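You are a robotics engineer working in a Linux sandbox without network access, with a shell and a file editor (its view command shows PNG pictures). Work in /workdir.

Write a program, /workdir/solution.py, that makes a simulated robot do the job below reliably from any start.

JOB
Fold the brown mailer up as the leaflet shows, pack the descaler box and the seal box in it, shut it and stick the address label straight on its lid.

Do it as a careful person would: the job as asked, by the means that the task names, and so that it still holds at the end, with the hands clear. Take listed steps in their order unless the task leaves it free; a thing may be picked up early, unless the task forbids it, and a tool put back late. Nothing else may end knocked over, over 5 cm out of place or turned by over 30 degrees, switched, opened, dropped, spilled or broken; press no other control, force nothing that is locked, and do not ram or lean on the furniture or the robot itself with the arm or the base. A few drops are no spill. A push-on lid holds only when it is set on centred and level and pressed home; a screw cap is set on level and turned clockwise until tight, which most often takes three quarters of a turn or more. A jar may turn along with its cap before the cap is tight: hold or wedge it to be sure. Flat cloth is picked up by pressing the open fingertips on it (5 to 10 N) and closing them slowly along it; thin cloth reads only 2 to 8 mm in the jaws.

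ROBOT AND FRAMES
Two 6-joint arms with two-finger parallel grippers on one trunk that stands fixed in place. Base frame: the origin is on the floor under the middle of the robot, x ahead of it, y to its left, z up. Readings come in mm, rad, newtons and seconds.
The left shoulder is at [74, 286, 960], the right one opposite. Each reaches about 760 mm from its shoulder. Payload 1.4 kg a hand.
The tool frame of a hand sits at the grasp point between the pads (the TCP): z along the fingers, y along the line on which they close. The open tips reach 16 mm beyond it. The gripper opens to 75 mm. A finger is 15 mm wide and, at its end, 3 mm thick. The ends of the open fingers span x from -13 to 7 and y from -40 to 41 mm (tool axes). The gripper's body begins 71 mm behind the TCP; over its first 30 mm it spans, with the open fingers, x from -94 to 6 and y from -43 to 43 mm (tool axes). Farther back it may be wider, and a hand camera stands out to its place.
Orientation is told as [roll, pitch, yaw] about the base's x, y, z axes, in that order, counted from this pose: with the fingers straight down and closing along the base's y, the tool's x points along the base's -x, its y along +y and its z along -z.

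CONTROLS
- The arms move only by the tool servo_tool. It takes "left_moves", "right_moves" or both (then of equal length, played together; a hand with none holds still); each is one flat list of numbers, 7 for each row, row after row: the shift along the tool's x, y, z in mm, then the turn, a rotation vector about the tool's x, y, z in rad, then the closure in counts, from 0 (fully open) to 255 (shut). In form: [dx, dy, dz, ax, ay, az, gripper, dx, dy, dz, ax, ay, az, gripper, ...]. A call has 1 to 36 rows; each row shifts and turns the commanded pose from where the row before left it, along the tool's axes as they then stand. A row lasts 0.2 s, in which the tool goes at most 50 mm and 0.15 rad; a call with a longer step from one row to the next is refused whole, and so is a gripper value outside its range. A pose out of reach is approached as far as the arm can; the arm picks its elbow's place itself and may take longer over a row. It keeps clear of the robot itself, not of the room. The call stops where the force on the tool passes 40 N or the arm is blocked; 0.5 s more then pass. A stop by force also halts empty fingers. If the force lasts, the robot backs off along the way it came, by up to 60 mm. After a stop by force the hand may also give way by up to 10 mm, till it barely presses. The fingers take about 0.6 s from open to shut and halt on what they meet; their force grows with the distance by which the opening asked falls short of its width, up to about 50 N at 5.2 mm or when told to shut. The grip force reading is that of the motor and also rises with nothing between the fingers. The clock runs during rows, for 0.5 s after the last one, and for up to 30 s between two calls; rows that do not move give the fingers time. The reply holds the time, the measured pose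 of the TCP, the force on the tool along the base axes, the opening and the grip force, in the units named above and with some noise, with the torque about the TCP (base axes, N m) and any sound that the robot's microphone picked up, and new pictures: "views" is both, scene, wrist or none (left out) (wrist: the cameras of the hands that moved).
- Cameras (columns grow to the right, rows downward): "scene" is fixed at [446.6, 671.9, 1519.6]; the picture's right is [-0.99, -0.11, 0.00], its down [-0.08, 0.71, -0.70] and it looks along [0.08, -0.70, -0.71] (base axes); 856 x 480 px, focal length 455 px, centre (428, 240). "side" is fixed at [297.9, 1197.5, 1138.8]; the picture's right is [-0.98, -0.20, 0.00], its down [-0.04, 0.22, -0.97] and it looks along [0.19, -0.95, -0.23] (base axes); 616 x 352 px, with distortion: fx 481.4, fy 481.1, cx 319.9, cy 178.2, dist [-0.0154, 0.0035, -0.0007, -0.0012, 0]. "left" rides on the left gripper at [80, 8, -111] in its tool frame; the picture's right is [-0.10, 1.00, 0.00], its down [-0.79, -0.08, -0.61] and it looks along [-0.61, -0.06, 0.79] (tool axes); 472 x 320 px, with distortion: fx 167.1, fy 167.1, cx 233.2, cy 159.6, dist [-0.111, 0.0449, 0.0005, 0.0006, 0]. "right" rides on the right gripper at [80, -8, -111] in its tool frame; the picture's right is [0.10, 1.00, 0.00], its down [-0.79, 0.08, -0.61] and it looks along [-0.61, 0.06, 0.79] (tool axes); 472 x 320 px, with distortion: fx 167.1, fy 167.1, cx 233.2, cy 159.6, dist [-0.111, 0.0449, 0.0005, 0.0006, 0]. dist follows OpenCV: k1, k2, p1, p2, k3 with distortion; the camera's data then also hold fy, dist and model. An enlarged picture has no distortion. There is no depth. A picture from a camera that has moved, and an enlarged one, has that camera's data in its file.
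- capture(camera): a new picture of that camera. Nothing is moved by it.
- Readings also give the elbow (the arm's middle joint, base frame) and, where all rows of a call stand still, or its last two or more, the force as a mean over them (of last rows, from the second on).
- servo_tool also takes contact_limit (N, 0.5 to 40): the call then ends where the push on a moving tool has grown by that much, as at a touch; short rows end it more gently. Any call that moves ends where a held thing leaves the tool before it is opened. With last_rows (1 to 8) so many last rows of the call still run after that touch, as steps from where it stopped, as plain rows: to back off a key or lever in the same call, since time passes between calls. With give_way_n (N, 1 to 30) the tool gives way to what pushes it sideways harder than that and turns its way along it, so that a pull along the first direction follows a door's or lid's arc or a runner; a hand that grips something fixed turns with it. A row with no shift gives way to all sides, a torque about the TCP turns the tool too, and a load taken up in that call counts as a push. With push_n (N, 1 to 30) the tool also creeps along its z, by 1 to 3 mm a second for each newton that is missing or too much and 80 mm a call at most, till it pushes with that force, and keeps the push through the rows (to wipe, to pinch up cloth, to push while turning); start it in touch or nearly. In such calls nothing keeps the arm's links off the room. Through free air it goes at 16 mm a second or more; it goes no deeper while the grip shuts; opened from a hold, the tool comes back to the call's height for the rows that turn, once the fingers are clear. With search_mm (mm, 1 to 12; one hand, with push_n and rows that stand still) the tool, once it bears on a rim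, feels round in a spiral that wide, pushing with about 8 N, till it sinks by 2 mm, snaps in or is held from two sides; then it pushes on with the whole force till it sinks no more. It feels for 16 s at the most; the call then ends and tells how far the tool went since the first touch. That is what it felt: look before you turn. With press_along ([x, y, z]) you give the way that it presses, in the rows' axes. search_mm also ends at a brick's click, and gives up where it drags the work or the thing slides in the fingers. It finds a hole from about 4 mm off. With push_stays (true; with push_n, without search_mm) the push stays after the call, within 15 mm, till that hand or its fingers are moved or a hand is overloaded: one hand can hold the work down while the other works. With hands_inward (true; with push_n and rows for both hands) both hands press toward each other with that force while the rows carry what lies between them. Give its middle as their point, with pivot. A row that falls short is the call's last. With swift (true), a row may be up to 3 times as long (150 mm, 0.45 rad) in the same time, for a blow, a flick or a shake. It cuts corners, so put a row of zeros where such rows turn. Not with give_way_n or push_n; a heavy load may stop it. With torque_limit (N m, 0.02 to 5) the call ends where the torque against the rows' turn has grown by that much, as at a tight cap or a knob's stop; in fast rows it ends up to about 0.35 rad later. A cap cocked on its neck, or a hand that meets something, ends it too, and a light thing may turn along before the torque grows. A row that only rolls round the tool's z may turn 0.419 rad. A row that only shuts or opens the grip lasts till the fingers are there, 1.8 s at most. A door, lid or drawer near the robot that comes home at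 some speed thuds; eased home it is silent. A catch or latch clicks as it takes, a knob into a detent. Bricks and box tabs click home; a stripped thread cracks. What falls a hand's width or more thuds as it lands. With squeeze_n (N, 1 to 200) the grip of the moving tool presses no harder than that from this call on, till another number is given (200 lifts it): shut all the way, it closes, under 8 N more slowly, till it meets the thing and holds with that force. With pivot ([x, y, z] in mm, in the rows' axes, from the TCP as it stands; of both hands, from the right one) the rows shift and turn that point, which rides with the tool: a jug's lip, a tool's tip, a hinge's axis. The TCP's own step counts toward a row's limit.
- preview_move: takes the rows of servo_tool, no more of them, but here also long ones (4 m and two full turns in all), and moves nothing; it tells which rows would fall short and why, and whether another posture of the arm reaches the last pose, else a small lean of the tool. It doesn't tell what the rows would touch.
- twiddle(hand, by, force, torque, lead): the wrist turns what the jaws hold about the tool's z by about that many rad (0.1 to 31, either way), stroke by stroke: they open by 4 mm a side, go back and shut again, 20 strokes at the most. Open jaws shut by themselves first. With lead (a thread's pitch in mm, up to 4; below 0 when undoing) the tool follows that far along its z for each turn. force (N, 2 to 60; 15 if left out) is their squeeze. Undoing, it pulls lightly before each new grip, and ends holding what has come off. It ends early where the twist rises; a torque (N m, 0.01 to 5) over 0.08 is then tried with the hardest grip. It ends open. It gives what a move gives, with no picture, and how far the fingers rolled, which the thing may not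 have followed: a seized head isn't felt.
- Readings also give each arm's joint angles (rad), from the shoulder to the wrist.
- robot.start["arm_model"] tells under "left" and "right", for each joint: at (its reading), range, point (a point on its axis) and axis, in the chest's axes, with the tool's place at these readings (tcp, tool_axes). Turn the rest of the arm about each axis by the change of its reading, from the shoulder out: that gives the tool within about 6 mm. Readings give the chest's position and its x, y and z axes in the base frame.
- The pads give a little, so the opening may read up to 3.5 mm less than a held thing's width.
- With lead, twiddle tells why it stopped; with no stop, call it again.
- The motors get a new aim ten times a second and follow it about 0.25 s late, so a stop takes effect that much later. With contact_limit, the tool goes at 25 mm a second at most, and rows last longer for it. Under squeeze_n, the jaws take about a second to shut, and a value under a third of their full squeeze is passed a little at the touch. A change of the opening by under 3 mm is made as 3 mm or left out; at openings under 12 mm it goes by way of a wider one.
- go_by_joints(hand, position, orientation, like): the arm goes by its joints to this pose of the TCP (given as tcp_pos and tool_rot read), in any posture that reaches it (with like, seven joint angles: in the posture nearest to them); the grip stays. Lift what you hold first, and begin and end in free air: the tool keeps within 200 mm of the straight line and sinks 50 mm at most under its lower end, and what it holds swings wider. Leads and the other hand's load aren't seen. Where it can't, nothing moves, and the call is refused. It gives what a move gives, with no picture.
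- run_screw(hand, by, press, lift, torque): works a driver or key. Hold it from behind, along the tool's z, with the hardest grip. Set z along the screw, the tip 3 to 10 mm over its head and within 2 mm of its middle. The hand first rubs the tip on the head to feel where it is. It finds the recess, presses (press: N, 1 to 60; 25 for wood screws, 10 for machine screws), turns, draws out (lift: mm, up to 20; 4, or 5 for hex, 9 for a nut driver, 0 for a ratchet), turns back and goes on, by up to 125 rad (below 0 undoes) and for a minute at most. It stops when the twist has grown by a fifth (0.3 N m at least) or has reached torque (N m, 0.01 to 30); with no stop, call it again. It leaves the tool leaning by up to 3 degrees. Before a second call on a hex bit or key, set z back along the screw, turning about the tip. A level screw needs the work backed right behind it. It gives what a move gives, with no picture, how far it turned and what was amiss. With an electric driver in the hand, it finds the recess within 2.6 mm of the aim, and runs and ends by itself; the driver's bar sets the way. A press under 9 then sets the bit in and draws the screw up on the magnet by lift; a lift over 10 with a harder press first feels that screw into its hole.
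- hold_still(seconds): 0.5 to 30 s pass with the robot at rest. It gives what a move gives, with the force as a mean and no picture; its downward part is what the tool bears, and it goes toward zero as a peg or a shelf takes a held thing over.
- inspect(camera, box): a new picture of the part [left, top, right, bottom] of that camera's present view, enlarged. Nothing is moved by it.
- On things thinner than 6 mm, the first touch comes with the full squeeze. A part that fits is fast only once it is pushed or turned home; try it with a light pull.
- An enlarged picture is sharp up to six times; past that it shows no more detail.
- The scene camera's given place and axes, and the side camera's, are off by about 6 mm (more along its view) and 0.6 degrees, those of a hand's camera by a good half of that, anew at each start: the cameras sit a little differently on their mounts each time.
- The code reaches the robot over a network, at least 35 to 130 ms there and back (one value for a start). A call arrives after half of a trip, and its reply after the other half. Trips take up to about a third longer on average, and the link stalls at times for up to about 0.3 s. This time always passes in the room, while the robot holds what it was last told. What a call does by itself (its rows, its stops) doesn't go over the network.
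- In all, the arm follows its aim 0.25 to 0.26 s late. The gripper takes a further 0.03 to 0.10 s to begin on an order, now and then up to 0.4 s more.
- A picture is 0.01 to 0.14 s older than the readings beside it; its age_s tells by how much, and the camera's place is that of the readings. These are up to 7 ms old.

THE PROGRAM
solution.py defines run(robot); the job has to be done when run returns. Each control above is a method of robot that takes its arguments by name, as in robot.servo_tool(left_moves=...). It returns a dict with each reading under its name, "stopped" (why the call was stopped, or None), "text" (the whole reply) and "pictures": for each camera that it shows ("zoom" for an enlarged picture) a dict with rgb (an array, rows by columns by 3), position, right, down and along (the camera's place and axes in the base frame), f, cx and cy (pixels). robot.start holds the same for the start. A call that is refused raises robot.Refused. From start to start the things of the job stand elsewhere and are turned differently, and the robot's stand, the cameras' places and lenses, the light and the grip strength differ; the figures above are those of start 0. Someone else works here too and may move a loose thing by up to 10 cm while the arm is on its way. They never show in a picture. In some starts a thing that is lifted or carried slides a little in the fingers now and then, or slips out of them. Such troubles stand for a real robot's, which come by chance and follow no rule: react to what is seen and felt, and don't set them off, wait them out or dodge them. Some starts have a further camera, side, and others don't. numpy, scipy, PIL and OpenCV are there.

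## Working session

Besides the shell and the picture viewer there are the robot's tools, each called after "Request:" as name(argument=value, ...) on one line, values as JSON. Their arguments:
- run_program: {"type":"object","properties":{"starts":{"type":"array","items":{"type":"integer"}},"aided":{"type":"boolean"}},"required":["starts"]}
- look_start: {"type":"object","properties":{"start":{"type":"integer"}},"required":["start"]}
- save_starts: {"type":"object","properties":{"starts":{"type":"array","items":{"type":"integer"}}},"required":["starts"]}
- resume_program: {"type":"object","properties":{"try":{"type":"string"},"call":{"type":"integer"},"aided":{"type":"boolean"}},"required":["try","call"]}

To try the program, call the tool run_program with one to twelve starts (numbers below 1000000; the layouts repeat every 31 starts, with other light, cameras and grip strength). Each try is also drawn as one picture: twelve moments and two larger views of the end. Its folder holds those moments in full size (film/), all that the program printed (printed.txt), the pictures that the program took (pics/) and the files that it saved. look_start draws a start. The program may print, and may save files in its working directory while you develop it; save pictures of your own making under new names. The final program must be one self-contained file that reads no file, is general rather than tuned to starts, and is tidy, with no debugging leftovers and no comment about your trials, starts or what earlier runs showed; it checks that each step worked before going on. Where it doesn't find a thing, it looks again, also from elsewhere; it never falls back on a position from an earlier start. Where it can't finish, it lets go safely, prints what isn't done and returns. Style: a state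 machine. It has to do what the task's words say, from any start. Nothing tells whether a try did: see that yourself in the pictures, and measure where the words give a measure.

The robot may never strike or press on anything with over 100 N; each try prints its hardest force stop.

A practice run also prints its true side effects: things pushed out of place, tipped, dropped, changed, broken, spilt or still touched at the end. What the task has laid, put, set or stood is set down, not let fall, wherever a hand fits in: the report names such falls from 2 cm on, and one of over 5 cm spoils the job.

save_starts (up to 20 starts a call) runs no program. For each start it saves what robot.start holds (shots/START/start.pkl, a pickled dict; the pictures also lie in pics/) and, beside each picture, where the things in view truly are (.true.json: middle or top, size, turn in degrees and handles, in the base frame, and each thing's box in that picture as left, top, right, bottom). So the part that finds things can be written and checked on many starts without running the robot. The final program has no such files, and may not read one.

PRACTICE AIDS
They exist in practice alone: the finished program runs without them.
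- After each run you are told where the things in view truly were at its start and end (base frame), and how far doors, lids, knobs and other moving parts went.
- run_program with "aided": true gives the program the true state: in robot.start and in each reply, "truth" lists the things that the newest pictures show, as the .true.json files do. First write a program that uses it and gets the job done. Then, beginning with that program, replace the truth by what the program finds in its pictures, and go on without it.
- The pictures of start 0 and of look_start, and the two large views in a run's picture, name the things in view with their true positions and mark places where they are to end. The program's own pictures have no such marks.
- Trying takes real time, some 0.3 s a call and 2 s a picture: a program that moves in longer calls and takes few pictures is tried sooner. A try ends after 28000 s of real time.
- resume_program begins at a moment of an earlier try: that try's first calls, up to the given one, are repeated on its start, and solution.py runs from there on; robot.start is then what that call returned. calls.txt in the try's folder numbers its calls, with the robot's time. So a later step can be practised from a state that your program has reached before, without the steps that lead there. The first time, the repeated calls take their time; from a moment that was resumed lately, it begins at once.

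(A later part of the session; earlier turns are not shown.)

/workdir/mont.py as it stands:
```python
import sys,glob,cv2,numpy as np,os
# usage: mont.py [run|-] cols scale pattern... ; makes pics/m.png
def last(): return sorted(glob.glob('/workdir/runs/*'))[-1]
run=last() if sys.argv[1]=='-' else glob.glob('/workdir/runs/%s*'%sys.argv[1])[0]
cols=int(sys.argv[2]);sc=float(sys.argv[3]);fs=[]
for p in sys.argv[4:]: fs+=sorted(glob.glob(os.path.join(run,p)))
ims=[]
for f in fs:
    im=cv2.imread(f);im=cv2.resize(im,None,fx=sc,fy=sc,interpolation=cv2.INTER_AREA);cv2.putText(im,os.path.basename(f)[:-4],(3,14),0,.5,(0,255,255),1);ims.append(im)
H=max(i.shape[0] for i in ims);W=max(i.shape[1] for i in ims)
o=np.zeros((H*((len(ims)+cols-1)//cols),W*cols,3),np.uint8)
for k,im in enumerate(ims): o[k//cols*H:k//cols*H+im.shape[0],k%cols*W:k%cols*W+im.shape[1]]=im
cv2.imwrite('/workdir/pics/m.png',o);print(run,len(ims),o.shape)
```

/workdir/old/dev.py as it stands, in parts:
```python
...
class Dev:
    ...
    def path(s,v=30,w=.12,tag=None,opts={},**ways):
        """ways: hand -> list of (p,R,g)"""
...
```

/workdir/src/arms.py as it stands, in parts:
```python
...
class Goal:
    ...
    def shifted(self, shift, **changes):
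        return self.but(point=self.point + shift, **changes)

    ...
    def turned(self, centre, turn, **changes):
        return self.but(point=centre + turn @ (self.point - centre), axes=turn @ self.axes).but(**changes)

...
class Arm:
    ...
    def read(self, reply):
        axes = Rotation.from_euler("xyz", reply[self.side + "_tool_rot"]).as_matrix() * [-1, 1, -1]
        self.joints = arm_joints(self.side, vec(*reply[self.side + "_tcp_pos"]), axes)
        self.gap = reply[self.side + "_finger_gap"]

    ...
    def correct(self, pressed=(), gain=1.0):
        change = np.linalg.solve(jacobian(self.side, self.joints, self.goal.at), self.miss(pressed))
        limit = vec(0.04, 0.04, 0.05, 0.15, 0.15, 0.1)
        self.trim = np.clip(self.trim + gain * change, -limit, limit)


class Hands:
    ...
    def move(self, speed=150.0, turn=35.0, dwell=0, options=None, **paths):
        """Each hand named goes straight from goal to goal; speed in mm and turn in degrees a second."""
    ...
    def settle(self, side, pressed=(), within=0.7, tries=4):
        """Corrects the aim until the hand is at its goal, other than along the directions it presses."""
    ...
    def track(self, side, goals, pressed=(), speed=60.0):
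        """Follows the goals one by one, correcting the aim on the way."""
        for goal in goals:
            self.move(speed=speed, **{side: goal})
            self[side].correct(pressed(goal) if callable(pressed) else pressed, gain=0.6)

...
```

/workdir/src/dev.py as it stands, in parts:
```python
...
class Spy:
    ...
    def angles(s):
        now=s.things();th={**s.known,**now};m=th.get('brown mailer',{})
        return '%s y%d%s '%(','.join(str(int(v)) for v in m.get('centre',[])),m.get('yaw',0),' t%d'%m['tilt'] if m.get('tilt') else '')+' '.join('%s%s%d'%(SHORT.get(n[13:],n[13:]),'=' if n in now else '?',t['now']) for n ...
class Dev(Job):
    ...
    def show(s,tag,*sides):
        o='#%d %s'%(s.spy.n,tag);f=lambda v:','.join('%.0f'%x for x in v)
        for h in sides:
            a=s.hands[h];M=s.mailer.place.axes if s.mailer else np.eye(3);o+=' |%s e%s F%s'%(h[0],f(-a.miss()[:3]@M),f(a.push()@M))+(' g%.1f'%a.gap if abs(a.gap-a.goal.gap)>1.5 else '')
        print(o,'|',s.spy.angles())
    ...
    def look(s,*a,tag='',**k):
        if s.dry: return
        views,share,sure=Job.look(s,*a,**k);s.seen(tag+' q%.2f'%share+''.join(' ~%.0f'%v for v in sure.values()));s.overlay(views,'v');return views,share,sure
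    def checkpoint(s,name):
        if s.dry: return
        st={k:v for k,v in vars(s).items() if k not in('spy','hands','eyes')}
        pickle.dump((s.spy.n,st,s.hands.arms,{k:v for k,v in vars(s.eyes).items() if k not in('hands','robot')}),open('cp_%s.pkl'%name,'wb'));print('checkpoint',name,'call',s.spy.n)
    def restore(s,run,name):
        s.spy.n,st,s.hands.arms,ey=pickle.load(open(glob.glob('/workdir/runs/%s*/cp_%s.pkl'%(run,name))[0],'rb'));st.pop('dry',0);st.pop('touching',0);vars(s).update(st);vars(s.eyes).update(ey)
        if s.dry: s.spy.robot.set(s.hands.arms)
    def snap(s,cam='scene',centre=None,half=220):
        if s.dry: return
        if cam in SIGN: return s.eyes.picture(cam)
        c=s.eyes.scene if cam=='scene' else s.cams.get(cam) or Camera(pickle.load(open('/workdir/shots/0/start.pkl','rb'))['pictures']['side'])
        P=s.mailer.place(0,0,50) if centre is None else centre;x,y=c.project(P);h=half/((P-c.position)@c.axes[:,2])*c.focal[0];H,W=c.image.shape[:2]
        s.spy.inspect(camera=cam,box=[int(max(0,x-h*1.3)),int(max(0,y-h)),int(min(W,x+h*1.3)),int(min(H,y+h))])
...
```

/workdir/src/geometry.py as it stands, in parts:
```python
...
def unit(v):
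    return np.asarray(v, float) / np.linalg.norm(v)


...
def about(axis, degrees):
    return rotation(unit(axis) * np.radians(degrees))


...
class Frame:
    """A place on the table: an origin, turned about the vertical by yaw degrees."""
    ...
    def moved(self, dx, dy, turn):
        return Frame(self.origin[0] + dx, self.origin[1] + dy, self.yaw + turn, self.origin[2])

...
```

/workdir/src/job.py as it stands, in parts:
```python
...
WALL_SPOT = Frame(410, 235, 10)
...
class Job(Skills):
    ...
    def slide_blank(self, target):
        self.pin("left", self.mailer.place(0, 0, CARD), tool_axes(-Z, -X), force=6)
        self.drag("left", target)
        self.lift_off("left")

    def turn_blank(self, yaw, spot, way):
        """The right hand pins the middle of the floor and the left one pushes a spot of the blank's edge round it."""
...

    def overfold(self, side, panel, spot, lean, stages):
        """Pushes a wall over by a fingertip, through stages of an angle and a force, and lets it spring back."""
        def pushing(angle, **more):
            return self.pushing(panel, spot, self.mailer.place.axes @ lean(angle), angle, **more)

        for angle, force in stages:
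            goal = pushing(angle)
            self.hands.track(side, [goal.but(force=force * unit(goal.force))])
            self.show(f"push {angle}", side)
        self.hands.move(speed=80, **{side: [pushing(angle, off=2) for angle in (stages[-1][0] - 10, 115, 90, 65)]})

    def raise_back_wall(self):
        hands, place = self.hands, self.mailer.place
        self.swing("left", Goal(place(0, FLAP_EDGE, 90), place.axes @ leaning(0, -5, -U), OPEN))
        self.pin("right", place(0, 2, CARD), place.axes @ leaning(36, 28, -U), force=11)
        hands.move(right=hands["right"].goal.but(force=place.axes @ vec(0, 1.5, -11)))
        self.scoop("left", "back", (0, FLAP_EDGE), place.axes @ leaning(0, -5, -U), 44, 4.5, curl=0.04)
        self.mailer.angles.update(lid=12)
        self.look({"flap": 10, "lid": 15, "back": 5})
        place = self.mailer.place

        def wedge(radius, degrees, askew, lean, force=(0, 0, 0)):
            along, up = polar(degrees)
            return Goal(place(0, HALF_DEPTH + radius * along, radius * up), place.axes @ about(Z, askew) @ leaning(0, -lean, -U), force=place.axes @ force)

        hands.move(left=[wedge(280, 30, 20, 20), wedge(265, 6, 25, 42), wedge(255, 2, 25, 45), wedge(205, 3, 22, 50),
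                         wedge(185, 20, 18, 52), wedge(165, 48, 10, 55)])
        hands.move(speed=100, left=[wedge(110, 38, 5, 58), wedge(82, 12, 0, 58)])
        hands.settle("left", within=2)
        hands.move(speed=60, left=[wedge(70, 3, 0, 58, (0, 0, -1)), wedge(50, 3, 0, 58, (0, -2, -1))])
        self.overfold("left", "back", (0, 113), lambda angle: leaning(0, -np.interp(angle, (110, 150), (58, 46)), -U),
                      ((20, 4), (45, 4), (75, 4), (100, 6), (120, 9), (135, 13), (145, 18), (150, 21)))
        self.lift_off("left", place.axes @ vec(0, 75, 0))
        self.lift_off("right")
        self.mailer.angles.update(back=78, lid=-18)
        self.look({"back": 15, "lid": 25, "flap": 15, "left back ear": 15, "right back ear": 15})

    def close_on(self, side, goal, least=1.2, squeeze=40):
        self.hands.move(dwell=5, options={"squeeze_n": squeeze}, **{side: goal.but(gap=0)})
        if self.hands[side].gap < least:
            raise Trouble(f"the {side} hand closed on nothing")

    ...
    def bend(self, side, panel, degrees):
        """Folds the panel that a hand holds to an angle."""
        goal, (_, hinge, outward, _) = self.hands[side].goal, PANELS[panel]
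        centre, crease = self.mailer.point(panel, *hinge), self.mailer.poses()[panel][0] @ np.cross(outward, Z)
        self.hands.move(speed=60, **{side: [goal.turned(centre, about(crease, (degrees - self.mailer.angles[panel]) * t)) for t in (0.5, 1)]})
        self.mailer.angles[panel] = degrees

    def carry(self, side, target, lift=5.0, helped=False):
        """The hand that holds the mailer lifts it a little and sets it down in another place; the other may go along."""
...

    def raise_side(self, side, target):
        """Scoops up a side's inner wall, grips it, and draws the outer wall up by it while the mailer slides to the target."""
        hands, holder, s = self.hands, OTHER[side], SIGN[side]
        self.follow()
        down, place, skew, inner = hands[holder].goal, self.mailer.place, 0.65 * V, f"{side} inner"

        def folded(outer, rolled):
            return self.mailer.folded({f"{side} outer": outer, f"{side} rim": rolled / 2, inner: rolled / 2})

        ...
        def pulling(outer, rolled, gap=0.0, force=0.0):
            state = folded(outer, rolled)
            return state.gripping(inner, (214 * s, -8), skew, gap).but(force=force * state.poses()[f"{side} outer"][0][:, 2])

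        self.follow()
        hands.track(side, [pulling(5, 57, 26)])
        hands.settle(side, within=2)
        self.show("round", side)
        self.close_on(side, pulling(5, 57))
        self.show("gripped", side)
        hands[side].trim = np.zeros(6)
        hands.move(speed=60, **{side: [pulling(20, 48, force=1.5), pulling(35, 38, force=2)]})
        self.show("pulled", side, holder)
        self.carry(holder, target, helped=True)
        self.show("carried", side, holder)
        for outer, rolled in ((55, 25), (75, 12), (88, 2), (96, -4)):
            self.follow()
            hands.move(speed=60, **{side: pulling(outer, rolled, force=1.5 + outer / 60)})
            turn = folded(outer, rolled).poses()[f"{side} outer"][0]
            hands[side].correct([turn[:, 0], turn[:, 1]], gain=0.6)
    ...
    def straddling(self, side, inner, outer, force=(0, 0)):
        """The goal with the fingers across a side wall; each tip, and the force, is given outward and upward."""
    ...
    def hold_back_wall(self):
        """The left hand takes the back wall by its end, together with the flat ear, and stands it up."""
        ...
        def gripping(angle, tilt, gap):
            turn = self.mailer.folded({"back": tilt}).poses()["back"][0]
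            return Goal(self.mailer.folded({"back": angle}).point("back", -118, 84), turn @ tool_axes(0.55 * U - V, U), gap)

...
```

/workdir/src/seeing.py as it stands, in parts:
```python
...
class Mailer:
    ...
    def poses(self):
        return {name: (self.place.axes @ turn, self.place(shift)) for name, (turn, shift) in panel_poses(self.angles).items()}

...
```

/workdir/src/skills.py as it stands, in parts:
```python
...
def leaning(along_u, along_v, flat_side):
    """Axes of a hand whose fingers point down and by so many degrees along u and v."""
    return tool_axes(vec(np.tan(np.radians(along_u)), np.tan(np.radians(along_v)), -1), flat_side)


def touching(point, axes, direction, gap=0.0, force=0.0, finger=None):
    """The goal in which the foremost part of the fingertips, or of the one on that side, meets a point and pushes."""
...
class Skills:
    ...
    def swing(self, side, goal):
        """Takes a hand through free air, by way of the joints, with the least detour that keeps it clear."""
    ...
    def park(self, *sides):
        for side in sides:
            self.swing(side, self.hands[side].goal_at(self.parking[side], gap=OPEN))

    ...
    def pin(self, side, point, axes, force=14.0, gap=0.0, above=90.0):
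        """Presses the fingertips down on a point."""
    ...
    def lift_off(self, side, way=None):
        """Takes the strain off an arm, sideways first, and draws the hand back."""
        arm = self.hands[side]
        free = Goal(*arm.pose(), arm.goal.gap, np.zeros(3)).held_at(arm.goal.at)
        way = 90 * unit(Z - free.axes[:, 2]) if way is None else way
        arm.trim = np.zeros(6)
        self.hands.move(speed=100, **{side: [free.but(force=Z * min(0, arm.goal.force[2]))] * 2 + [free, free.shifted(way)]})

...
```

```bash
cd /workdir
python3 - <<'E'
s=open('src/job.py').read()
s=s.replace('def raise_side(self, side, target):','def raise_side(self, side, target, meanwhile=None):')
s=s.replace('''        hands[side].trim = np.zeros(6)
        hands.move(speed=80, **{side: [pulling(75, 12''','''        if meanwhile:
            meanwhile()
        hands[side].trim = np.zeros(6)
        hands.move(speed=80, **{side: [pulling(75, 12''')
open('src/job.py','w').write(s)
E
cat > solution.py <<'E'
import sys; sys.path.insert(0,'/workdir/src')
from dev import *
@experiment
def run(d):
    d.restore('047_start0','E');H=d.hands
    d.touching=tuple(PANELS)
    d.carry('left',Frame(400,335,-86));d.look({},8)
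    def regrip():
        d.mailer.angles.update({'right outer':90,'right front ear':90,'right back ear':90})
        d.bend('left','front',80);H.move(dwell=3,left=H['left'].goal.but(force=(0,0,0),gap=36));d.lift_off('left',90*Z);d.held=None;d.show('let go')
        d.look({'back':8,'lid':8,'front':10,'right outer':10},8)
        d.hold_back_wall();d.show('held','left','right');d.look({'back':3,'lid':10,'front':5},8)
    d.raise_side('right',Frame(400,242,-60),regrip);d.show('released');d.look({'right outer':10,'right rim':10,'front':5},8)
    d.checkpoint('H')
    g=d.straddling('right',(205,80),(232,67));d.swing('right',g.shifted(60*Z));H.move(right=g);H.settle('right',within=2);d.show('start','right')
    for k in (((180,88),(207,72),(0,0)),((150,103),(187,77),(-1,0)),((105,116),(150,71),(-1.5,0)),((63,108),(116,55),(-2,-1.5)),((45,85),(99,40),(-3,-2.5)),((42,66),(99,40),(-2.5,-3)),((48,41),(99,33),(-1.5,-3)),((66,22),(99,22),(-1.5,-2))):
        H.track('right',[d.straddling('right',*k)],pressed=[d.mailer.place.axes[:,0]] if k[1][0]<100 else ())
        d.show('roll %s'%(k[0],),'right')
        if k[0][1]<70: d.snap('scene',d.mailer.place(90,0,50),120)
    H.heard='';H.move(dwell=6,options=dict(squeeze_n=40),right=d.straddling('right',(94,20),(95,20)).but(gap=0));d.show('pinched','right','left');print('click' in H.heard);d.snap('scene',d.mailer.place(90,0,50),120)
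    g=d.straddling('right',(83,20),(107,20));H.move(dwell=3,right=g);H.move(right=g.shifted(70*Z));d.show('out','right');d.snap('scene',d.mailer.place(90,0,50),120);d.snap()
    d.checkpoint('R')
E
python3 mock.py 0
```

```text
mock done
```

Request:
resume_program(try="047_start0", call=245, aided=true)

```text
start 0: the program ran to its end; ended at 503 s after 80 calls; force stops 0; side effects: sp box left back ear is still touched; sp box right inner is still touched; picture: runs/054_start0/film.png
truly, at the start (base frame, mm): brown mailer middle [424.0, 115.0, 741.0], turned -84.0 degrees; descaler box middle [561.0, -416.0, 762.0], turned -17.0 degrees; brown mailer inside top [428.0, 115.0, 743.0], turned -84.0 degrees; seal box middle [586.0, -335.0, 761.0], turned -17.0 degrees; address label middle [616.0, -241.0, 827.0], turned -17.0 degrees; brown mailer right front ear middle [345.0, -16.0, 741.0], turned to -0.0 degrees (shut 90.0, open 0.0); brown mailer front wall middle [332.0, 106.0, 741.0], turned to 0.0 degrees (shut 90.0, open 0.0); brown mailer right outer wall middle [437.0, -15.0, 741.0], turned to 0.0 degrees (shut 90.0, open 0.0); brown mailer right wall top middle [440.0, -49.0, 741.0], turned to 0.0 degrees (shut 90.0, open 0.0); brown mailer left front ear middle [321.0, 228.0, 741.0], turned to -0.0 degrees (shut 90.0, open 0.0); brown mailer right inner wall middle [443.0, -84.0, 741.0], turned to 0.0 degrees (shut 90.0, open 0.0); brown mailer left outer wall middle [412.0, 244.0, 741.0], turned to 0.0 degrees (shut 90.0, open 0.0); brown mailer right back ear middle [527.0, 2.0, 741.0], turned to 0.0 degrees (shut 90.0, open 0.0); brown mailer back wall middle [517.0, 124.0, 741.0], turned to -0.0 degrees (shut 90.0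, open 0.0); brown mailer left wall top middle [408.0, 279.0, 741.0], turned to 0.0 degrees (shut 90.0, open 0.0); brown mailer left inner wall middle [405.0, 313.0, 741.0], turned to 0.0 degrees (shut 90.0, open 0.0)
truly, at the end (base frame, mm): brown mailer middle [360.0, 290.0, 745.0], turned -56.0 degrees; descaler box middle [561.0, -416.0, 762.0], turned -17.0 degrees; brown mailer inside top [363.0, 293.0, 746.0], turned -56.0 degrees; seal box middle [586.0, -335.0, 761.0], turned -17.0 degrees; address label middle [616.0, -241.0, 827.0], turned -17.0 degrees; brown mailer left back ear middle [344.0, 428.0, 771.0], turned to 0.1 degrees (shut 90.0, open 0.0); brown mailer right wall top middle [418.0, 203.0, 814.0], turned to 29.1 degrees (shut 90.0, open 0.0); brown mailer right inner wall middle [400.0, 229.0, 816.0], turned to 69.8 degrees (shut 90.0, open 0.0); brown mailer right outer wall middle [417.0, 205.0, 779.0], turned to 80.6 degrees (shut 90.0, open 0.0); brown mailer right front ear middle [377.0, 187.0, 784.0], turned to 86.3 degrees (shut 90.0, open 0.0); brown mailer right back ear middle [442.0, 231.0, 780.0], turned to 88.4 degrees (shut 90.0, open 0.0); brown mailer left outer wall middle [288.0, 398.0, 742.0], turned to 1.7 degrees (shut 90.0, open 0.0); brown mailer left wall top middle [269.0, 428.0, 742.0], turned to 1.2 degrees (shut 90.0, open 0.0); brown mailer left lid wing middle [372.0, 435.0, 860.0], turned to 0.0 degrees (shut 90.0, open 0.0); brown mailer left inner wall middle [250.0, 456.0, 743.0], turned to 0.7 degrees (shut 90.0, open 0.0); brown mailer right lid wing middle [494.0, 252.0, 867.0], turned to -0.0 degrees (shut 90.0, open 0.0)
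truly, parts that move: brown mailer right front ear turns from 90 (shut) to 0 (open) degrees: -0 at the start, -0 to 98.8 on the way, 86.3 at the end; brown mailer front wall turns from 90 (shut) to 0 (open) degrees: 0 at the start, 0 to 90.9 on the way, 73.2 at the end; brown mailer right outer wall turns from 90 (shut) to 0 (open) degrees: 0 at the start, 0 to 90.4 on the way, 80.6 at the end; brown mailer right wall top turns from 90 (shut) to 0 (open) degrees: 0 at the start, 0 to 53.6 on the way, 29.1 at the end; brown mailer left front ear turns from 90 (shut) to 0 (open) degrees: -0 at the start, -1 to -0 on the way, -0.8 at the end; brown mailer right inner wall turns from 90 (shut) to 0 (open) degrees: 0 at the start, -7.5 to 109.9 on the way, 69.8 at the end; brown mailer left outer wall turns from 90 (shut) to 0 (open) degrees: 0 at the start, 0 to 2.5 on the way, 1.7 at the end; brown mailer right back ear turns from 90 (shut) to 0 (open) degrees: 0 at the start, 0 to 91.1 on the way, 88.4 at the end
90 round back |l e-0,-1,-1 F-1,-0,1 | 368,292,747 y-56 t3 B=58 F?76 lbe=-4 LO=1 LT=1 LID?-19 rbe=72 rfe=80 RI=2 RO=61 RT=23
#291 closed |l e-0,-6,0 F-0,1,-0 g2.3 | 368,291,747 y-55 t3 B=71 F?76 lbe=-1 LO=2 LT=1 LID?-19 rbe=78 rfe=80 RI=1 RO=62 RT=22
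#296 held |l e2,-4,1 F-4,2,-16 g2.1 |r e-16,-5,2 F-1,2,-1 g2.1 | 368,290,746 y-55 t2 B?71 F?76 lbe=-1 LO=2 LT=1 LID?-19 rbe=87 rfe=80 RO=64 RT=22
   seen  q0.55 ~1 ~2 ~1 [369.  287.9] -55.1 front=72 back=92 lid=-27 flap=-1 lfe=-2 lbe=-2 rfe=90 rbe=90 ro=76
#302 released | 370,291,745 y-54 t2 B=87 F?76 lbe=-2 LO=2 LT=1 LID?-19 rbe?84 rfe=72 RI=1 RO=45 RT=21
   seen  q0.48 ~1 ~3 ~1 [370.8 289.1] -54.2 front=73 back=92 lid=-27 flap=-1 lfe=-2 lbe=-2 rfe=90 rbe=90 ro=53 ri=11
checkpoint H call 305
#309 start |r e-1,1,1 F-0,1,-0 | 371,291,745 y-54 t2 B=87 F?76 lbe=-2 LO=2 LT=1 LID?-21 rbe?84 rfe=72 RI=1 RO=44 RT=21
#310 roll (180, 88) |r e1,-3,-7 F0,0,1 | 371,291,745 y-54 t2 B=87 F?76 lbe=-2 LO=2 LT=1 LID?-21 rbe=84 rfe=72 RI=1 RO=44 RT=21
#311 roll (150, 103) |r e0,-1,-2 F-1,1,0 | 371,292,745 y-54 t2 B?87 F?76 lbe=-2 LO=2 LT=1 LID?-21 rbe=85 rfe=75 RI=1 RO=53 RT=21
#312 roll (105, 116) |r e-1,1,3 F-2,1,0 | 371,292,745 y-54 t2 B?87 F?76 lbe=-2 LO=2 LT=1 LID?-21 rbe=88 rfe=84 RI=2 RO=77 RT=25
#313 roll (63, 108) |r e-0,-1,3 F-2,0,-1 | 371,292,745 y-54 t2 B?87 F?76 lbe=-2 LO=2 LT=1 LID?-21 rbe=90 rfe=95 RI=8 RO=90 RT=39
#314 roll (45, 85) |r e3,0,6 F-4,1,-3 | 371,292,745 y-54 t2 B?87 F?76 lbe=-2 LO=2 LT=1 LID?-21 rbe=90 rfe=98 RI=23 RO=90 RT=53
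#315 roll (42, 66) |r e2,1,5 F-4,2,-5 | 371,292,745 y-54 t2 B?87 F=71 lbe=-2 LO=2 LT=1 LID?-21 rbe=90 rfe=95 RI=61 RO=90 RT=40
#317 roll (48, 41) |r e1,9,17 F-3,2,-7 | 373,293,745 y-53 t2 B=87 F?71 lbe=-3 LO=2 LT=1 LID?-21 rbe=90 rfe=92 RI=93 RO=90 RT=26
#319 roll (66, 22) |r e-5,10,31 F-1,3,-9 g42.6 | 373,294,745 y-52 t2 B=87 F?71 lbe=-3 LO=1 LT=1 LID?-21 rbe=89 rfe=89 RI=107 RO=89 RT=20
#321 pinched |r e-18,11,31 F3,-0,-5 g41.4 |l e-1,-2,1 F-3,2,-17 g2.1 | 373,294,745 y-52 t2 B=87 F?71 lbe=-3 LO=1 LT=1 LID?-21 rbe=89 rfe=89 RI=108 RO=89 RT=20
False
   #324 extra {'stopped in row 3 (right hand)': 'the held thing left the tool; the commanded pose is now the measured one'}
TROUBLE a move was cut short: stopped in row 3 (right hand): the held thing left the tool; the commanded pose is now the measured one ['File "solution.py", line 21, in run']
#324 trouble |l e6,-9,8 F-3,3,-19 g2.1 |r e0,0,0 F0,0,0 | 364,287,748 y-56 t3 B?87 F?73 LO=1 LT=1 LID?-21 rbe=89 rfe=88 RI=75 RO=87 RT=29
```

```bash
cd /workdir; head -22 runs/054_start0/printed.txt | cut -c1-170; python3 mont.py - 3 0.55 'pics/*zoom.png'
```

```text
   seen  q0.77 [401.3 332. ] -86.4 front=90 back=58 lid=-20 flap=-1 lfe=-2 lbe=-2 rfe=76 rbe=73
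#257 beside |r e-1,-1,-0 F-1,1,-2 |l e1,-2,-5 F1,-0,3 g2.3 | 397,336,747 y-86 t4 B=58 F=86 lbe?-6 lfe=-1 rbe=69 rfe=72
#258 on edge |r e4,3,-8 F-0,-1,2 |l e0,-2,-5 F1,0,3 g2.3 | 397,337,747 y-86 t4 B=58 F=86 lbe?-6 lfe=-1 rbe=69 rfe=72 RO=2
#260 scooped 30 |r e5,3,-10 F-1,-1,3 |l e-2,-3,-2 F0,-0,-18 g2.3 | 395,339,742 y-86 B=58 F=90 lbe=-5 lfe=-1 rbe=69 rfe=72 RI=6 RO=5 RT=7
#261 scooped 45 |r e5,3,-5 F-1,-1,2 |l e-2,-3,-2 F0,-0,-18 g2.3 | 395,339,741 y-86 B=58 F=90 lbe=-5 lfe=-1 rbe=69 rfe=72 RI=14 RO=7 RT=16
#262 scooped 60 |r e3,2,-1 F-2,-1,1 |l e-2,-3,-2 F0,-0,-18 g2.3 | 395,339,741 y-86 B=58 F=90 lbe=-5 lfe=-1 rbe=69 rfe=72 RI=14 RO=7 RT=33
#263 scooped 68 |r e1,1,2 F-2,-1,1 |l e-2,-3,-2 F0,-0,-18 g2.3 | 395,339,741 y-86 B=58 F=90 lbe=-5 lfe=-1 rbe=69 rfe=72 RI=15 RO=7 RT=42
#268 round |r e-1,0,-1 F-0,-1,1 | 395,339,742 y-86 B=58 F=90 lbe=-5 lfe=-1 rbe=69 rfe=72 RI=9 RO=6 RT=34
#269 gripped |r e-3,-0,0 F-0,-1,1 g2.1 | 395,339,742 y-86 B=58 F=90 lbe=-5 lfe=-1 rbe=69 rfe=72 RI=14 RO=6 RT=41
#270 pulled |r e7,1,-18 F1,-3,6 g2.3 |l e-2,-4,-2 F0,-0,-18 g2.9 | 396,339,742 y-86 B=58 F=88 lbe=-5 lfe=-1 rbe=69 rfe=74 RI=12 RO=16 RT=44
#274 carried |r e5,2,1 F-2,1,1 g2.1 |l e-1,-1,1 F1,-3,-15 g2.5 | 402,246,748 y-59 t3 B=58 F=88 lbe=-3 LO=2 LT=1 rbe=69 rfe=78 RI=9 RO=22 RT=38
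#275 outer 55 |r e-2,1,7 F-2,1,-0 g2.1 |l e-2,0,-1 F1,-3,-14 g2.3 | 402,249,746 y-58 t2 B=58 F=89 lbe=-4 LO=2 LT=1 rbe=69 rfe=86 RI=2 RO=53 RT=22
#276 outer 75 |r e1,0,6 F-3,1,-1 g2.1 |l e-2,1,-1 F1,-3,-14 g2.3 | 402,251,745 y-58 t2 B=58 F=89 lbe?-4 LO=2 LT=1 rbe=78 rfe=88 RI=-1 RO=71 RT=14
#277 outer 88 |r e-1,0,5 F-3,1,-1 g2.1 |l e-2,2,-1 F1,-3,-14 g2.3 | 403,252,745 y-57 t2 B=58 F=88 lbe?-4 LO=2 LT=1 rbe=87 rfe=89 RI=-7 RO=87 RT=8
#278 outer 96 |r e3,1,9 F-3,1,-2 g2.1 |l e-2,1,-1 F1,-3,-13 g2.3 | 402,252,744 y-57 t1 B=58 F=89 lbe?-4 LO=1 LT=1 rbe=91 rfe=90 RI=-7 RO=90 RT=8
#281 let go | 369,290,748 y-56 t3 B=58 F=76 lbe?-4 LO=1 LT?1 LID=-19 rbe=72 rfe=80 RI=2 RO=61 RT=23
   seen  q0.57 ~1 ~1 ~1 ~1 [373.  287.1] -56.4 front=76 back=61 lid=-23 flap=-1 lfe=-2 lbe=-2 rfe=90 rbe=90 ro=76
#290 round back |l e-0,-1,-1 F-1,-0,1 | 368,292,747 y-56 t3 B=58 F?76 lbe=-4 LO=1 LT=1 LID?-19 rbe=72 rfe=80 RI=2 RO=61 RT=23
#291 closed |l e-0,-6,0 F-0,1,-0 g2.3 | 368,291,747 y-55 t3 B=71 F?76 lbe=-1 LO=2 LT=1 LID?-19 rbe=78 rfe=80 RI=1 RO=62 RT=22
#296 held |l e2,-4,1 F-4,2,-16 g2.1 |r e-16,-5,2 F-1,2,-1 g2.1 | 368,290,746 y-55 t2 B?71 F?76 lbe=-1 LO=2 LT=1 LID?-19 rbe=87 rfe=80 RO=64 RT=22
   seen  q0.55 ~1 ~2 ~1 [369.  287.9] -55.1 front=72 back=92 lid=-27 flap=-1 lfe=-2 lbe=-2 rfe=90 rbe=90 ro=76
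#302 released | 370,291,745 y-54 t2 B=87 F?76 lbe=-2 LO=2 LT=1 LID?-19 rbe?84 rfe=72 RI=1 RO=45 RT=21
/workdir/runs/054_start0 9 (792, 1413, 3)
```

View /workdir/pics/m.png

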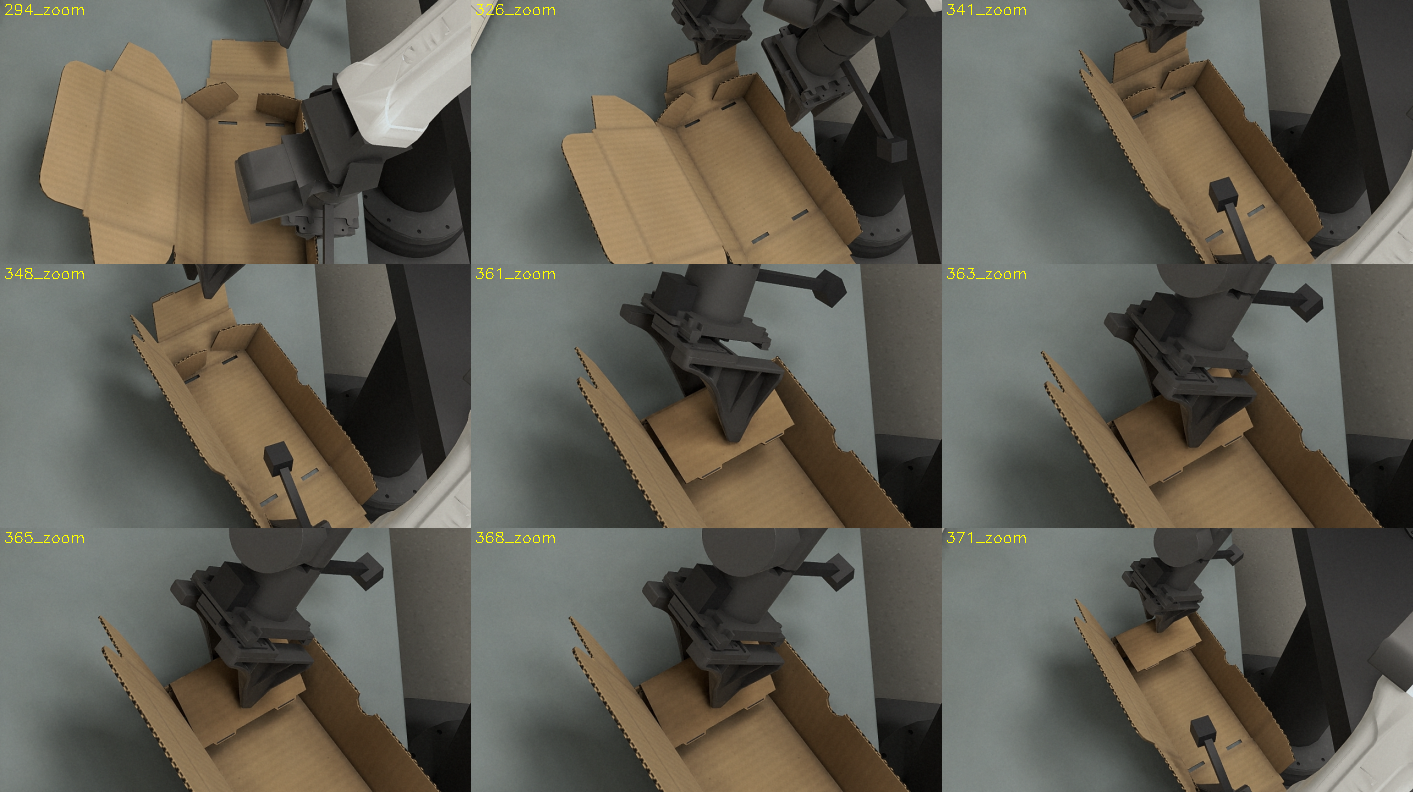

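```bash
cd /workdir
cat runs/024_start0/solution.py; cut -c1-150 runs/040_start0/printed.txt
```

```text
import sys; sys.path.insert(0,'/workdir/src')
from dev import *
@experiment
def run(d):
    print({k:v[0] for k,v in d.parking.items()})
    d.find_blank();d.seen();d.show('found')
    d.slide_blank(TURNING_SPOT);d.show('slid');d.park('left')
    d.calibrate();d.seen();d.show('cal');print(np.median(d.misses),np.max(d.misses))
    if d.mailer.place.yaw<-60: d.turn_blank(-48,vec(-205,57,0),-V);d.look(drift=20)
    d.turn_blank(WALL_SPOT.yaw,vec(83,265,0),-U);d.look(drift=20);d.show('turned');d.park('right')
    d.slide_blank(WALL_SPOT.origin);d.look(drift=20);d.show('slid')
    d.checkpoint('A')
#143 on edge |l e-3,2,1 F0,-4,-5 | 399,236,741 y9 
#144 scooped |l e-2,-3,-7 F-0,-4,-2 | 400,234,741 y8 B=9 LID=42 TF=5
   seen  q0.83 ~2 ~1 ~1 [401.2 232.8] 8.0 back=2 lid=8 flap=2
#155 push 20 |l e0,-3,0 F-0,-2,3 | 400,234,741 y8 B=24 LID=31 TF=1
#156 push 45 |l e0,-1,-3 F-0,-2,3 | 400,234,741 y8 B=42 LID=19 TF=1
#157 push 75 |l e0,6,-4 F0,-5,1 | 400,234,741 y8 B=65 LID=19 TF=1
#158 push 100 |l e-3,-1,-2 F0,-6,-0 | 400,234,741 y8 B=98 LID=11 TF?1
#159 push 120 |l e1,-1,-2 F-0,-7,-3 | 400,234,741 y8 B=120 LID=-17 TF?1
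#160 push 135 |l e1,-0,-2 F-0,-8,-7 | 400,234,741 y8 B=134 LID=-36 TF=-3
#161 push 145 |l e1,2,2 F-0,-11,-14 | 400,233,741 y8 B=139 lbe=-9 LID=-43 rbe=-9 TF=-3
#162 push 150 |l e1,3,2 F-0,-12,-18 | 400,233,741 y8 B=144 lbe=-21 LID=-49 rbe=-21 TF=-3
   seen  q0.85 ~1 ~1 ~2 ~32 ~1 [401.8 230.7] 7.8 back=70 lid=-22 flap=-1 lbe=-2 rbe=-8
checkpoint B call 168
#172 gripped |l e-0,1,-1 F0,-0,-0 g2.5 | 400,234,742 y8 B=68 lbe=-7 LID=-21 rbe?-7 TF=-1
#175 lifted |l e0,1,0 F-1,1,2 g2.5 | 397,300,768 y8 t10 B=68 lbe?-7 lfe=1 LID=-20 rbe?-7 TF=-1
#180 entry |r e1,1,0 F0,1,0 | 397,301,768 y8 t10 B=68 lbe?-7 lfe=1 LID=-20 rbe=-7 TF=-1
#181 under |r e2,-3,0 F-0,2,-2 | 397,304,766 y8 t10 B=71 lbe?-7 lfe=1 LID=-20 rbe?-7 TF=-2
#184 down |l e0,-1,6 F-0,0,0 |r e1,-2,1 F0,2,-2 | 400,312,746 y8 t5 B=68 lbe?-7 lfe=1 LID=-19 rbe?-7
#188 pinned |l e-1,-1,0 F0,0,-20 |r e0,-1,1 F0,2,-1 | 400,312,741 y8 B=67 F=12 lbe=-7 lfe=1 LID=-19 rbe=-7
#189 push 25 |r e4,3,-5 F-1,-1,5 | 400,312,741 y8 B=67 F=16 lbe=-7 lfe=1 LID=-19 rbe=-7
#190 push 50 |r e0,-5,-13 F-1,2,4 | 400,312,741 y8 B=67 F=28 lbe=-7 lfe=1 LID=-19 rbe=-7
#191 push 80 |r e-4,-8,-6 F0,6,1 | 400,312,741 y8 B=67 F=54 lbe=-7 lfe=1 LID=-19 rbe=-7
#192 push 110 |r e-6,-13,-15 F0,7,-1 | 400,313,741 y8 B=67 F=74 lbe=-7 lfe=1 LID=-19 rbe=-7
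#193 push 130 |r e-6,-1,-3 F0,7,-2 | 400,313,741 y8 B=67 F=117 lbe=-7 lfe=1 LID=-19 rbe=-7
#194 push 140 |r e-6,3,-4 F-0,6,-5 | 400,313,741 y8 B=67 F=135 lbe=-7 lfe=-1 LID=-19 rbe=-7 rfe=-1
#195 push 146 |r e-6,1,-1 F0,8,-9 | 400,313,741 y8 B=67 F=138 lbe=-7 lfe=-6 LID=-19 rbe=-7 rfe=-6
#198 free | 400,313,742 y8 B=67 F=75 lbe=-7 lfe=-1 LID=-19 rbe=-7 rfe=-1
   seen  q0.91 ~1 ~1 ~1 ~2 ~2 [402.5 311.7] 6.7 front=75 back=68 lid=-20 flap=-1 lfe=-2 lbe=-2 rbe=-8
checkpoint F call 201
```

```bash
cd /workdir; python3 - <<'E'
s=open('src/job.py').read()
old=s[s.index('    def overfold('):s.index('    def raise_back_wall')]
new='''    def place_blank(self):
        if self.mailer.place.yaw < -60:
            self.turn_blank(-48, vec(-205, 57, 0), -V)
            self.look(drift=20)
        self.turn_blank(WALL_SPOT.yaw, vec(83, 265, 0), -U)
        self.look(drift=20)
        self.park("right")
        self.slide_blank(WALL_SPOT.origin)
        self.look(drift=20)

    def overfold(self, side, panel, spot, lean, stages, meanwhile=None):
        """Pushes a wall over by a fingertip, through stages of an angle and a force, and lets it spring back."""
        def pushing(angle, **more):
            return self.pushing(panel, spot, self.mailer.place.axes @ lean(angle), angle, **more)

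        for angle, force in stages:
            goal = pushing(angle)
            self.hands.track(side, [goal.but(force=force * unit(goal.force))])
            self.show(f"push {angle}", side)
        if meanwhile:
            meanwhile(pushing)
        self.hands.move(speed=80, **{side: [pushing(angle, off=2) for angle in (stages[-1][0] - 10, 115, 90, 65)]})

'''
s=s.replace(old,new)
new='''    def raise_front_wall(self):
        hands, place = self.hands, self.mailer.place
        axes, flap = place.axes, self.mailer.poses()["flap"][0]
        grip = self.mailer.gripping("flap", (0, 268), 0.5 * U, 50)
        self.swing("left", grip.shifted(75 * flap[:, 1]))
        hands.settle("left", within=2)
        hands.move(left=grip)
        self.close_on("left", grip, squeeze=25)
        shift = vec(0, 295 - place.origin[1], 0)
        self.mailer.place = place = place.moved(*shift[:2], 0)
        down = grip.shifted(shift, gap=0)
        hands.move(speed=80, left=[grip.shifted(10 * Z, gap=0), down.turned(place(-120, 0, 0), about(axes[:, 1], -10)).shifted(6 * Z)])
        hands.settle("left", within=3)
        self.show("lifted", "left")

        def wedge(v):
            return touching(place(-24, v, 1), axes @ leaning(10, 52, -U), -Z)

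        self.swing("right", wedge(-145).shifted(70 * Z))
        hands.move(right=wedge(-142).shifted(2 * Z))
        hands.settle("right", within=2)
        hands.move(speed=60, right=wedge(-102).but(force=axes @ vec(0, 1, -1)))
        self.show("under", "right")
        hands.move(speed=60, left=down)
        hands.move(dwell=3, left=down.but(gap=50))
        hands.move(left=down.shifted(70 * flap[:, 1], gap=50))
        self.look({"front": 10, "back": 5, "lid": 5}, 15)
        place = self.mailer.place
        self.pin("left", place(25, 18, CARD), place.axes @ leaning(0, 0, -U), force=18, above=150)
        self.show("pinned", "left", "right")

        def crease(pushing):
            hands.move(speed=60, right=pushing(136).but(force=place.axes @ vec(0, 2, -9)))
            self.lift_off("left", 60 * Z)
            self.show("unpinned", "left", "right")

            def pressing(angle, force=0.0, off=0.0):
                goal = self.pushing("front", (40, -117), place.axes @ leaning(0, 0, -U), angle, off=off)
                return goal.but(force=force * place.axes @ unit(vec(0, 0.5 * np.sin(np.radians(angle)), -1)))

            hands.move(left=pressing(136, off=10))
            hands.settle("left", within=1.5)
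            for angle, force in ((138, 5), (150, 15), (160, 23), (168, 30)):
                hands.move(speed=60, dwell=2, left=pressing(angle, force), right=pushing(angle).but(force=place.axes @ vec(0, 2, -9)))
                self.show(f"press {force}", "left", "right")
            hands.move(speed=100, left=[pressing(150, 8), pressing(135, off=10)], right=[pushing(150), pushing(136).but(force=place.axes @ vec(0, 1, -5))])
            hands.move(left=pressing(135, off=10).shifted(120 * Z + 30 * place.axes[:, 1]))

        self.overfold("right", "front", (-24, -113), lambda angle: leaning(np.interp(angle, (40, 120), (12, 32)), np.interp(angle, (80, 130, 165), (54, 45, 38)), -U),
                      ((25, 4), (50, 4), (80, 4), (110, 5), (130, 6), (140, 10)), crease)
        self.lift_off("right", place.axes @ vec(-20, -30, 90))
        self.mailer.angles.update({"front": 85, "left front ear": -10, "right front ear": -10})
        self.look({"front": 15, "back": 10, "lid": 10, "left front ear": 15, "right front ear": 15}, 15)

    def close_on('''
s=s.replace('    def close_on(',new)
open('src/job.py','w').write(s)
E
cat > solution.py <<'E'
import sys; sys.path.insert(0,'/workdir/src')
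from dev import *
@experiment
def run(d):
    d.restore('040_start0','B');H=d.hands
    d.touching=('front','flap','lid')
    d.raise_front_wall();d.show('F');d.checkpoint('F')
E
python3 mock.py 0
```

```text
MOCK swing 59 {'left reach': (np.float64(0.08), '[47. 53. 75. 83. 41. 43.]')}
mock done
```

Request:
resume_program(try="040_start0", call=168, aided=true)

```text
start 0: the program ran to its end; ended at 352 s after 44 calls; force stops 0; side effects: none; picture: runs/055_start0/film.png
truly, at the start (base frame, mm): brown mailer middle [424.0, 115.0, 741.0], turned -84.0 degrees; descaler box middle [561.0, -416.0, 762.0], turned -17.0 degrees; brown mailer inside top [428.0, 115.0, 743.0], turned -84.0 degrees; seal box middle [586.0, -335.0, 761.0], turned -17.0 degrees; address label middle [616.0, -241.0, 827.0], turned -17.0 degrees; brown mailer right front ear middle [345.0, -16.0, 741.0], turned to -0.0 degrees (shut 90.0, open 0.0); brown mailer front wall middle [332.0, 106.0, 741.0], turned to 0.0 degrees (shut 90.0, open 0.0); brown mailer right outer wall middle [437.0, -15.0, 741.0], turned to 0.0 degrees (shut 90.0, open 0.0); brown mailer right wall top middle [440.0, -49.0, 741.0], turned to 0.0 degrees (shut 90.0, open 0.0); brown mailer left front ear middle [321.0, 228.0, 741.0], turned to -0.0 degrees (shut 90.0, open 0.0); brown mailer right inner wall middle [443.0, -84.0, 741.0], turned to 0.0 degrees (shut 90.0, open 0.0); brown mailer left outer wall middle [412.0, 244.0, 741.0], turned to 0.0 degrees (shut 90.0, open 0.0); brown mailer right back ear middle [527.0, 2.0, 741.0], turned to 0.0 degrees (shut 90.0, open 0.0); brown mailer back wall middle [517.0, 124.0, 741.0], turned to -0.0 degrees (shut 90.0, open 0.0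); brown mailer left wall top middle [408.0, 279.0, 741.0], turned to 0.0 degrees (shut 90.0, open 0.0); brown mailer left inner wall middle [405.0, 313.0, 741.0], turned to 0.0 degrees (shut 90.0, open 0.0)
truly, at the end (base frame, mm): brown mailer middle [403.0, 339.0, 742.0], turned 7.0 degrees; descaler box middle [561.0, -416.0, 762.0], turned -17.0 degrees; brown mailer inside top [402.0, 343.0, 743.0], turned 7.0 degrees; seal box middle [586.0, -335.0, 761.0], turned -17.0 degrees; address label middle [616.0, -241.0, 827.0], turned -17.0 degrees; brown mailer front wall middle [410.0, 279.0, 773.0], turned to 92.6 degrees (shut 90.0, open 0.0); brown mailer left front ear middle [296.0, 248.0, 772.0], turned to -37.3 degrees (shut 90.0, open 0.0); brown mailer lid middle [387.0, 465.0, 843.0], turned to -20.0 degrees (shut 90.0, open 0.0); brown mailer right front ear middle [528.0, 277.0, 772.0], turned to -37.3 degrees (shut 90.0, open 0.0); brown mailer back wall middle [394.0, 412.0, 771.0], turned to 66.8 degrees (shut 90.0, open 0.0); brown mailer right lid wing middle [497.0, 479.0, 844.0], turned to -0.0 degrees (shut 90.0, open 0.0); brown mailer right back ear middle [515.0, 430.0, 768.0], turned to -7.1 degrees (shut 90.0, open 0.0); brown mailer right outer wall middle [532.0, 355.0, 742.0], turned to 0.0 degrees (shut 90.0, open 0.0); brown mailer tuck flap middle [380.0, 525.0, 907.0], turned to -0.8 degrees (shut 90.0, open 0.0); brown mailer right wall top middle [566.0, 359.0, 742.0], turned to -0.0 degrees (shut 90.0, open 0.0); brown mailer left lid wing middle [277.0, 452.0, 844.0], turned to 0.0 degrees (shut 90.0, open 0.0)
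truly, parts that move: brown mailer right front ear turns from 90 (shut) to 0 (open) degrees: -0 at the start, -71.5 to 0.1 on the way, -37.3 at the end; brown mailer front wall turns from 90 (shut) to 0 (open) degrees: 0 at the start, 0 to 162.5 on the way, 92.6 at the end; brown mailer right outer wall turns from 90 (shut) to 0 (open) degrees: 0 at the start, 0 to 0.3 on the way, 0 at the end; brown mailer right wall top turns from 90 (shut) to 0 (open) degrees: 0 at the start, 0 to 0 on the way, -0 at the end; brown mailer left front ear turns from 90 (shut) to 0 (open) degrees: -0 at the start, -71.5 to 1.4 on the way, -37.3 at the end; brown mailer right inner wall turns from 90 (shut) to 0 (open) degrees: 0 at the start, 0 to 0 on the way, -0 at the end; brown mailer left outer wall turns from 90 (shut) to 0 (open) degrees: 0 at the start, 0 to 1.3 on the way, -0 at the end; brown mailer right back ear turns from 90 (shut) to 0 (open) degrees: 0 at the start, -21.4 to 0 on the way, -7.1 at the end
#174 lifted |l e1,1,0 F-0,1,2 g2.5 | 398,300,767 y8 t10 B=69 lbe?-7 lfe=1 LID=-20 TF=-1
#181 under |r e-2,-3,0 F-0,2,-1 | 398,307,765 y9 t10 B=72 lbe?-7 lfe=1 LO=1 LID=-20 rbe?-7 TF=-3
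   seen  q0.72 ~1 ~1 ~2 [402.7 310. ] 7.9 front=14 back=65 lid=-20 flap=-1 lbe=-2 rbe=-8
#191 pinned |l e-3,1,1 F0,0,-20 |r e-3,-2,1 F-0,1,-1 | 399,314,741 y8 B=68 F=10 lbe=-7 lfe=1 LID=-19 rbe=-7
#192 push 25 |r e-1,-7,-11 F-0,3,5 | 399,315,742 y8 B=68 F=15 lbe=-7 lfe=1 LID=-19 rbe=-7
#193 push 50 |r e-4,-1,-0 F1,5,3 | 399,316,741 y8 B=67 F=46 lbe=-7 lfe=1 LID=-19 rbe=-7
#194 push 80 |r e-6,-6,-11 F1,7,1 | 399,316,741 y8 B=67 F=65 lbe=-7 lfe=1 LID=-19 rbe=-7
#195 push 110 |r e-3,5,2 F0,5,-0 | 399,316,741 y8 B=67 F=111 lbe=-7 lfe=1 LID=-19 rbe=-7
#196 push 130 |r e-4,3,3 F0,4,-2 | 399,317,741 y8 B=67 F=129 lbe=-7 LID=-19 rbe=-7
#197 push 140 |r e-4,3,3 F1,7,-7 | 399,317,741 y8 B=67 F=138 lbe=-7 lfe=-5 LID=-19 rbe=-7 rfe=-5
#199 unpinned |l e-1,-2,-2 F0,-0,1 |r e-3,5,-1 F0,1,-6 | 399,317,741 y8 B=67 F=139 lbe=-7 lfe=-8 LID=-19 rbe=-7 rfe=-8
#202 press 5 |l e3,4,-3 F0,1,-4 |r e-6,2,-4 F0,1,-7 | 399,317,741 y8 B=67 F=140 lbe=-7 lfe=-9 LID=-19 rbe=-7 rfe=-9
#203 press 15 |l e2,-1,1 F0,3,-15 |r e-5,-4,-0 F3,5,-10 | 399,317,741 y8 B=67 F=146 lbe=-7 lfe=-21 LID=-19 rbe=-7 rfe=-21
#204 press 23 |l e1,-3,6 F0,4,-26 |r e-5,-7,3 F4,8,-12 | 399,317,741 y8 B=67 F=151 lbe=-7 lfe=-35 LID?-19 rbe=-7 rfe=-35
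#205 press 30 |l e-2,-2,3 F0,3,-31 |r e-4,-6,3 F3,6,-11 | 399,317,741 y8 B=67 F=162 lbe=-7 lfe=-71 LID?-19 rbe=-7 rfe=-71
   seen  q0.94 ~0 ~1 ~1 ~1 ~1 [406.  336.3] 6.6 front=93 back=66 lid=-19 flap=-1 lfe=-37 lbe=-2 rfe=-38 rbe=-8
#212 F | 403,339,742 y7 B=66 F=92 lbe?-7 lfe=-37 LID=-20 rbe=-7 rfe=-37
checkpoint F call 212
```

```bash
cd /workdir
python3 - <<'E'
s=open('src/job.py').read()
old=s[s.index('        self.overfold("left", "back"'):s.index('    def raise_front_wall')]
new='''
        def crease(pushing):
            def pressing(angle, force):
                return pushing(angle).but(force=force * place.axes @ unit(vec(0, -0.5 * np.sin(np.radians(angle)), -1)))

            hands.move(speed=60, left=pressing(137, 10))
            self.lift_off("right", place.axes @ vec(-20, -130, 70))
            self.park("right")
            self.show("unpinned", "left")
            for angle, force in ((145, 16), (152, 22), (160, 28), (166, 34)):
                hands.move(speed=60, dwell=2, left=pressing(angle, force))
                hands["left"].correct([Z], gain=0.6)
                self.show(f"press {force}", "left")
            hands.move(speed=100, left=[pressing(152, 15), pressing(138, 6)])

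        self.overfold("left", "back", (0, 115), lambda angle: leaning(0, -np.interp(angle, (110, 137, 166), (58, 46, 15)), -U),
                      ((20, 4), (45, 4), (75, 4), (100, 6), (120, 9), (135, 11)), crease)
        self.lift_off("left", place.axes @ vec(0, 75, 0))
        self.mailer.angles.update({"back": 88, "lid": -15, "left back ear": -30, "right back ear": -30})
        self.mailer.place = place.moved(*-15 * place.axes[:2, 1], 0)
        self.look({"back": 15, "lid": 20, "flap": 10, "left back ear": 20, "right back ear": 20}, 15)

'''
s=s.replace(old,new)
open('src/job.py','w').write(s)
E
cat > solution.py <<'E'
import sys; sys.path.insert(0,'/workdir/src')
from dev import *
@experiment
def run(d):
    d.restore('024_start0','A');H=d.hands
    d.touching=('flap','lid','back','right wing')
    d.raise_back_wall();d.show('B');d.checkpoint('B');d.snap('side')
    d.touching=('front','flap','lid')
    d.raise_front_wall();d.show('F');d.checkpoint('F')
E
python3 mock.py 0
```

```text
MOCK overfold 62 {'arms': 5}
MOCK crease 92 {'arms': 3}
MOCK lift_off 108 {'arms': 0}
MOCK lift_off 108 {'left reach': (np.float64(0.08), '[37. 64. 71. 83. 41. 46.]')}
MOCK swing 59 {'left reach': (np.float64(0.08), '[40. 59. 69. 83. 44. 43.]')}
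mock done
```

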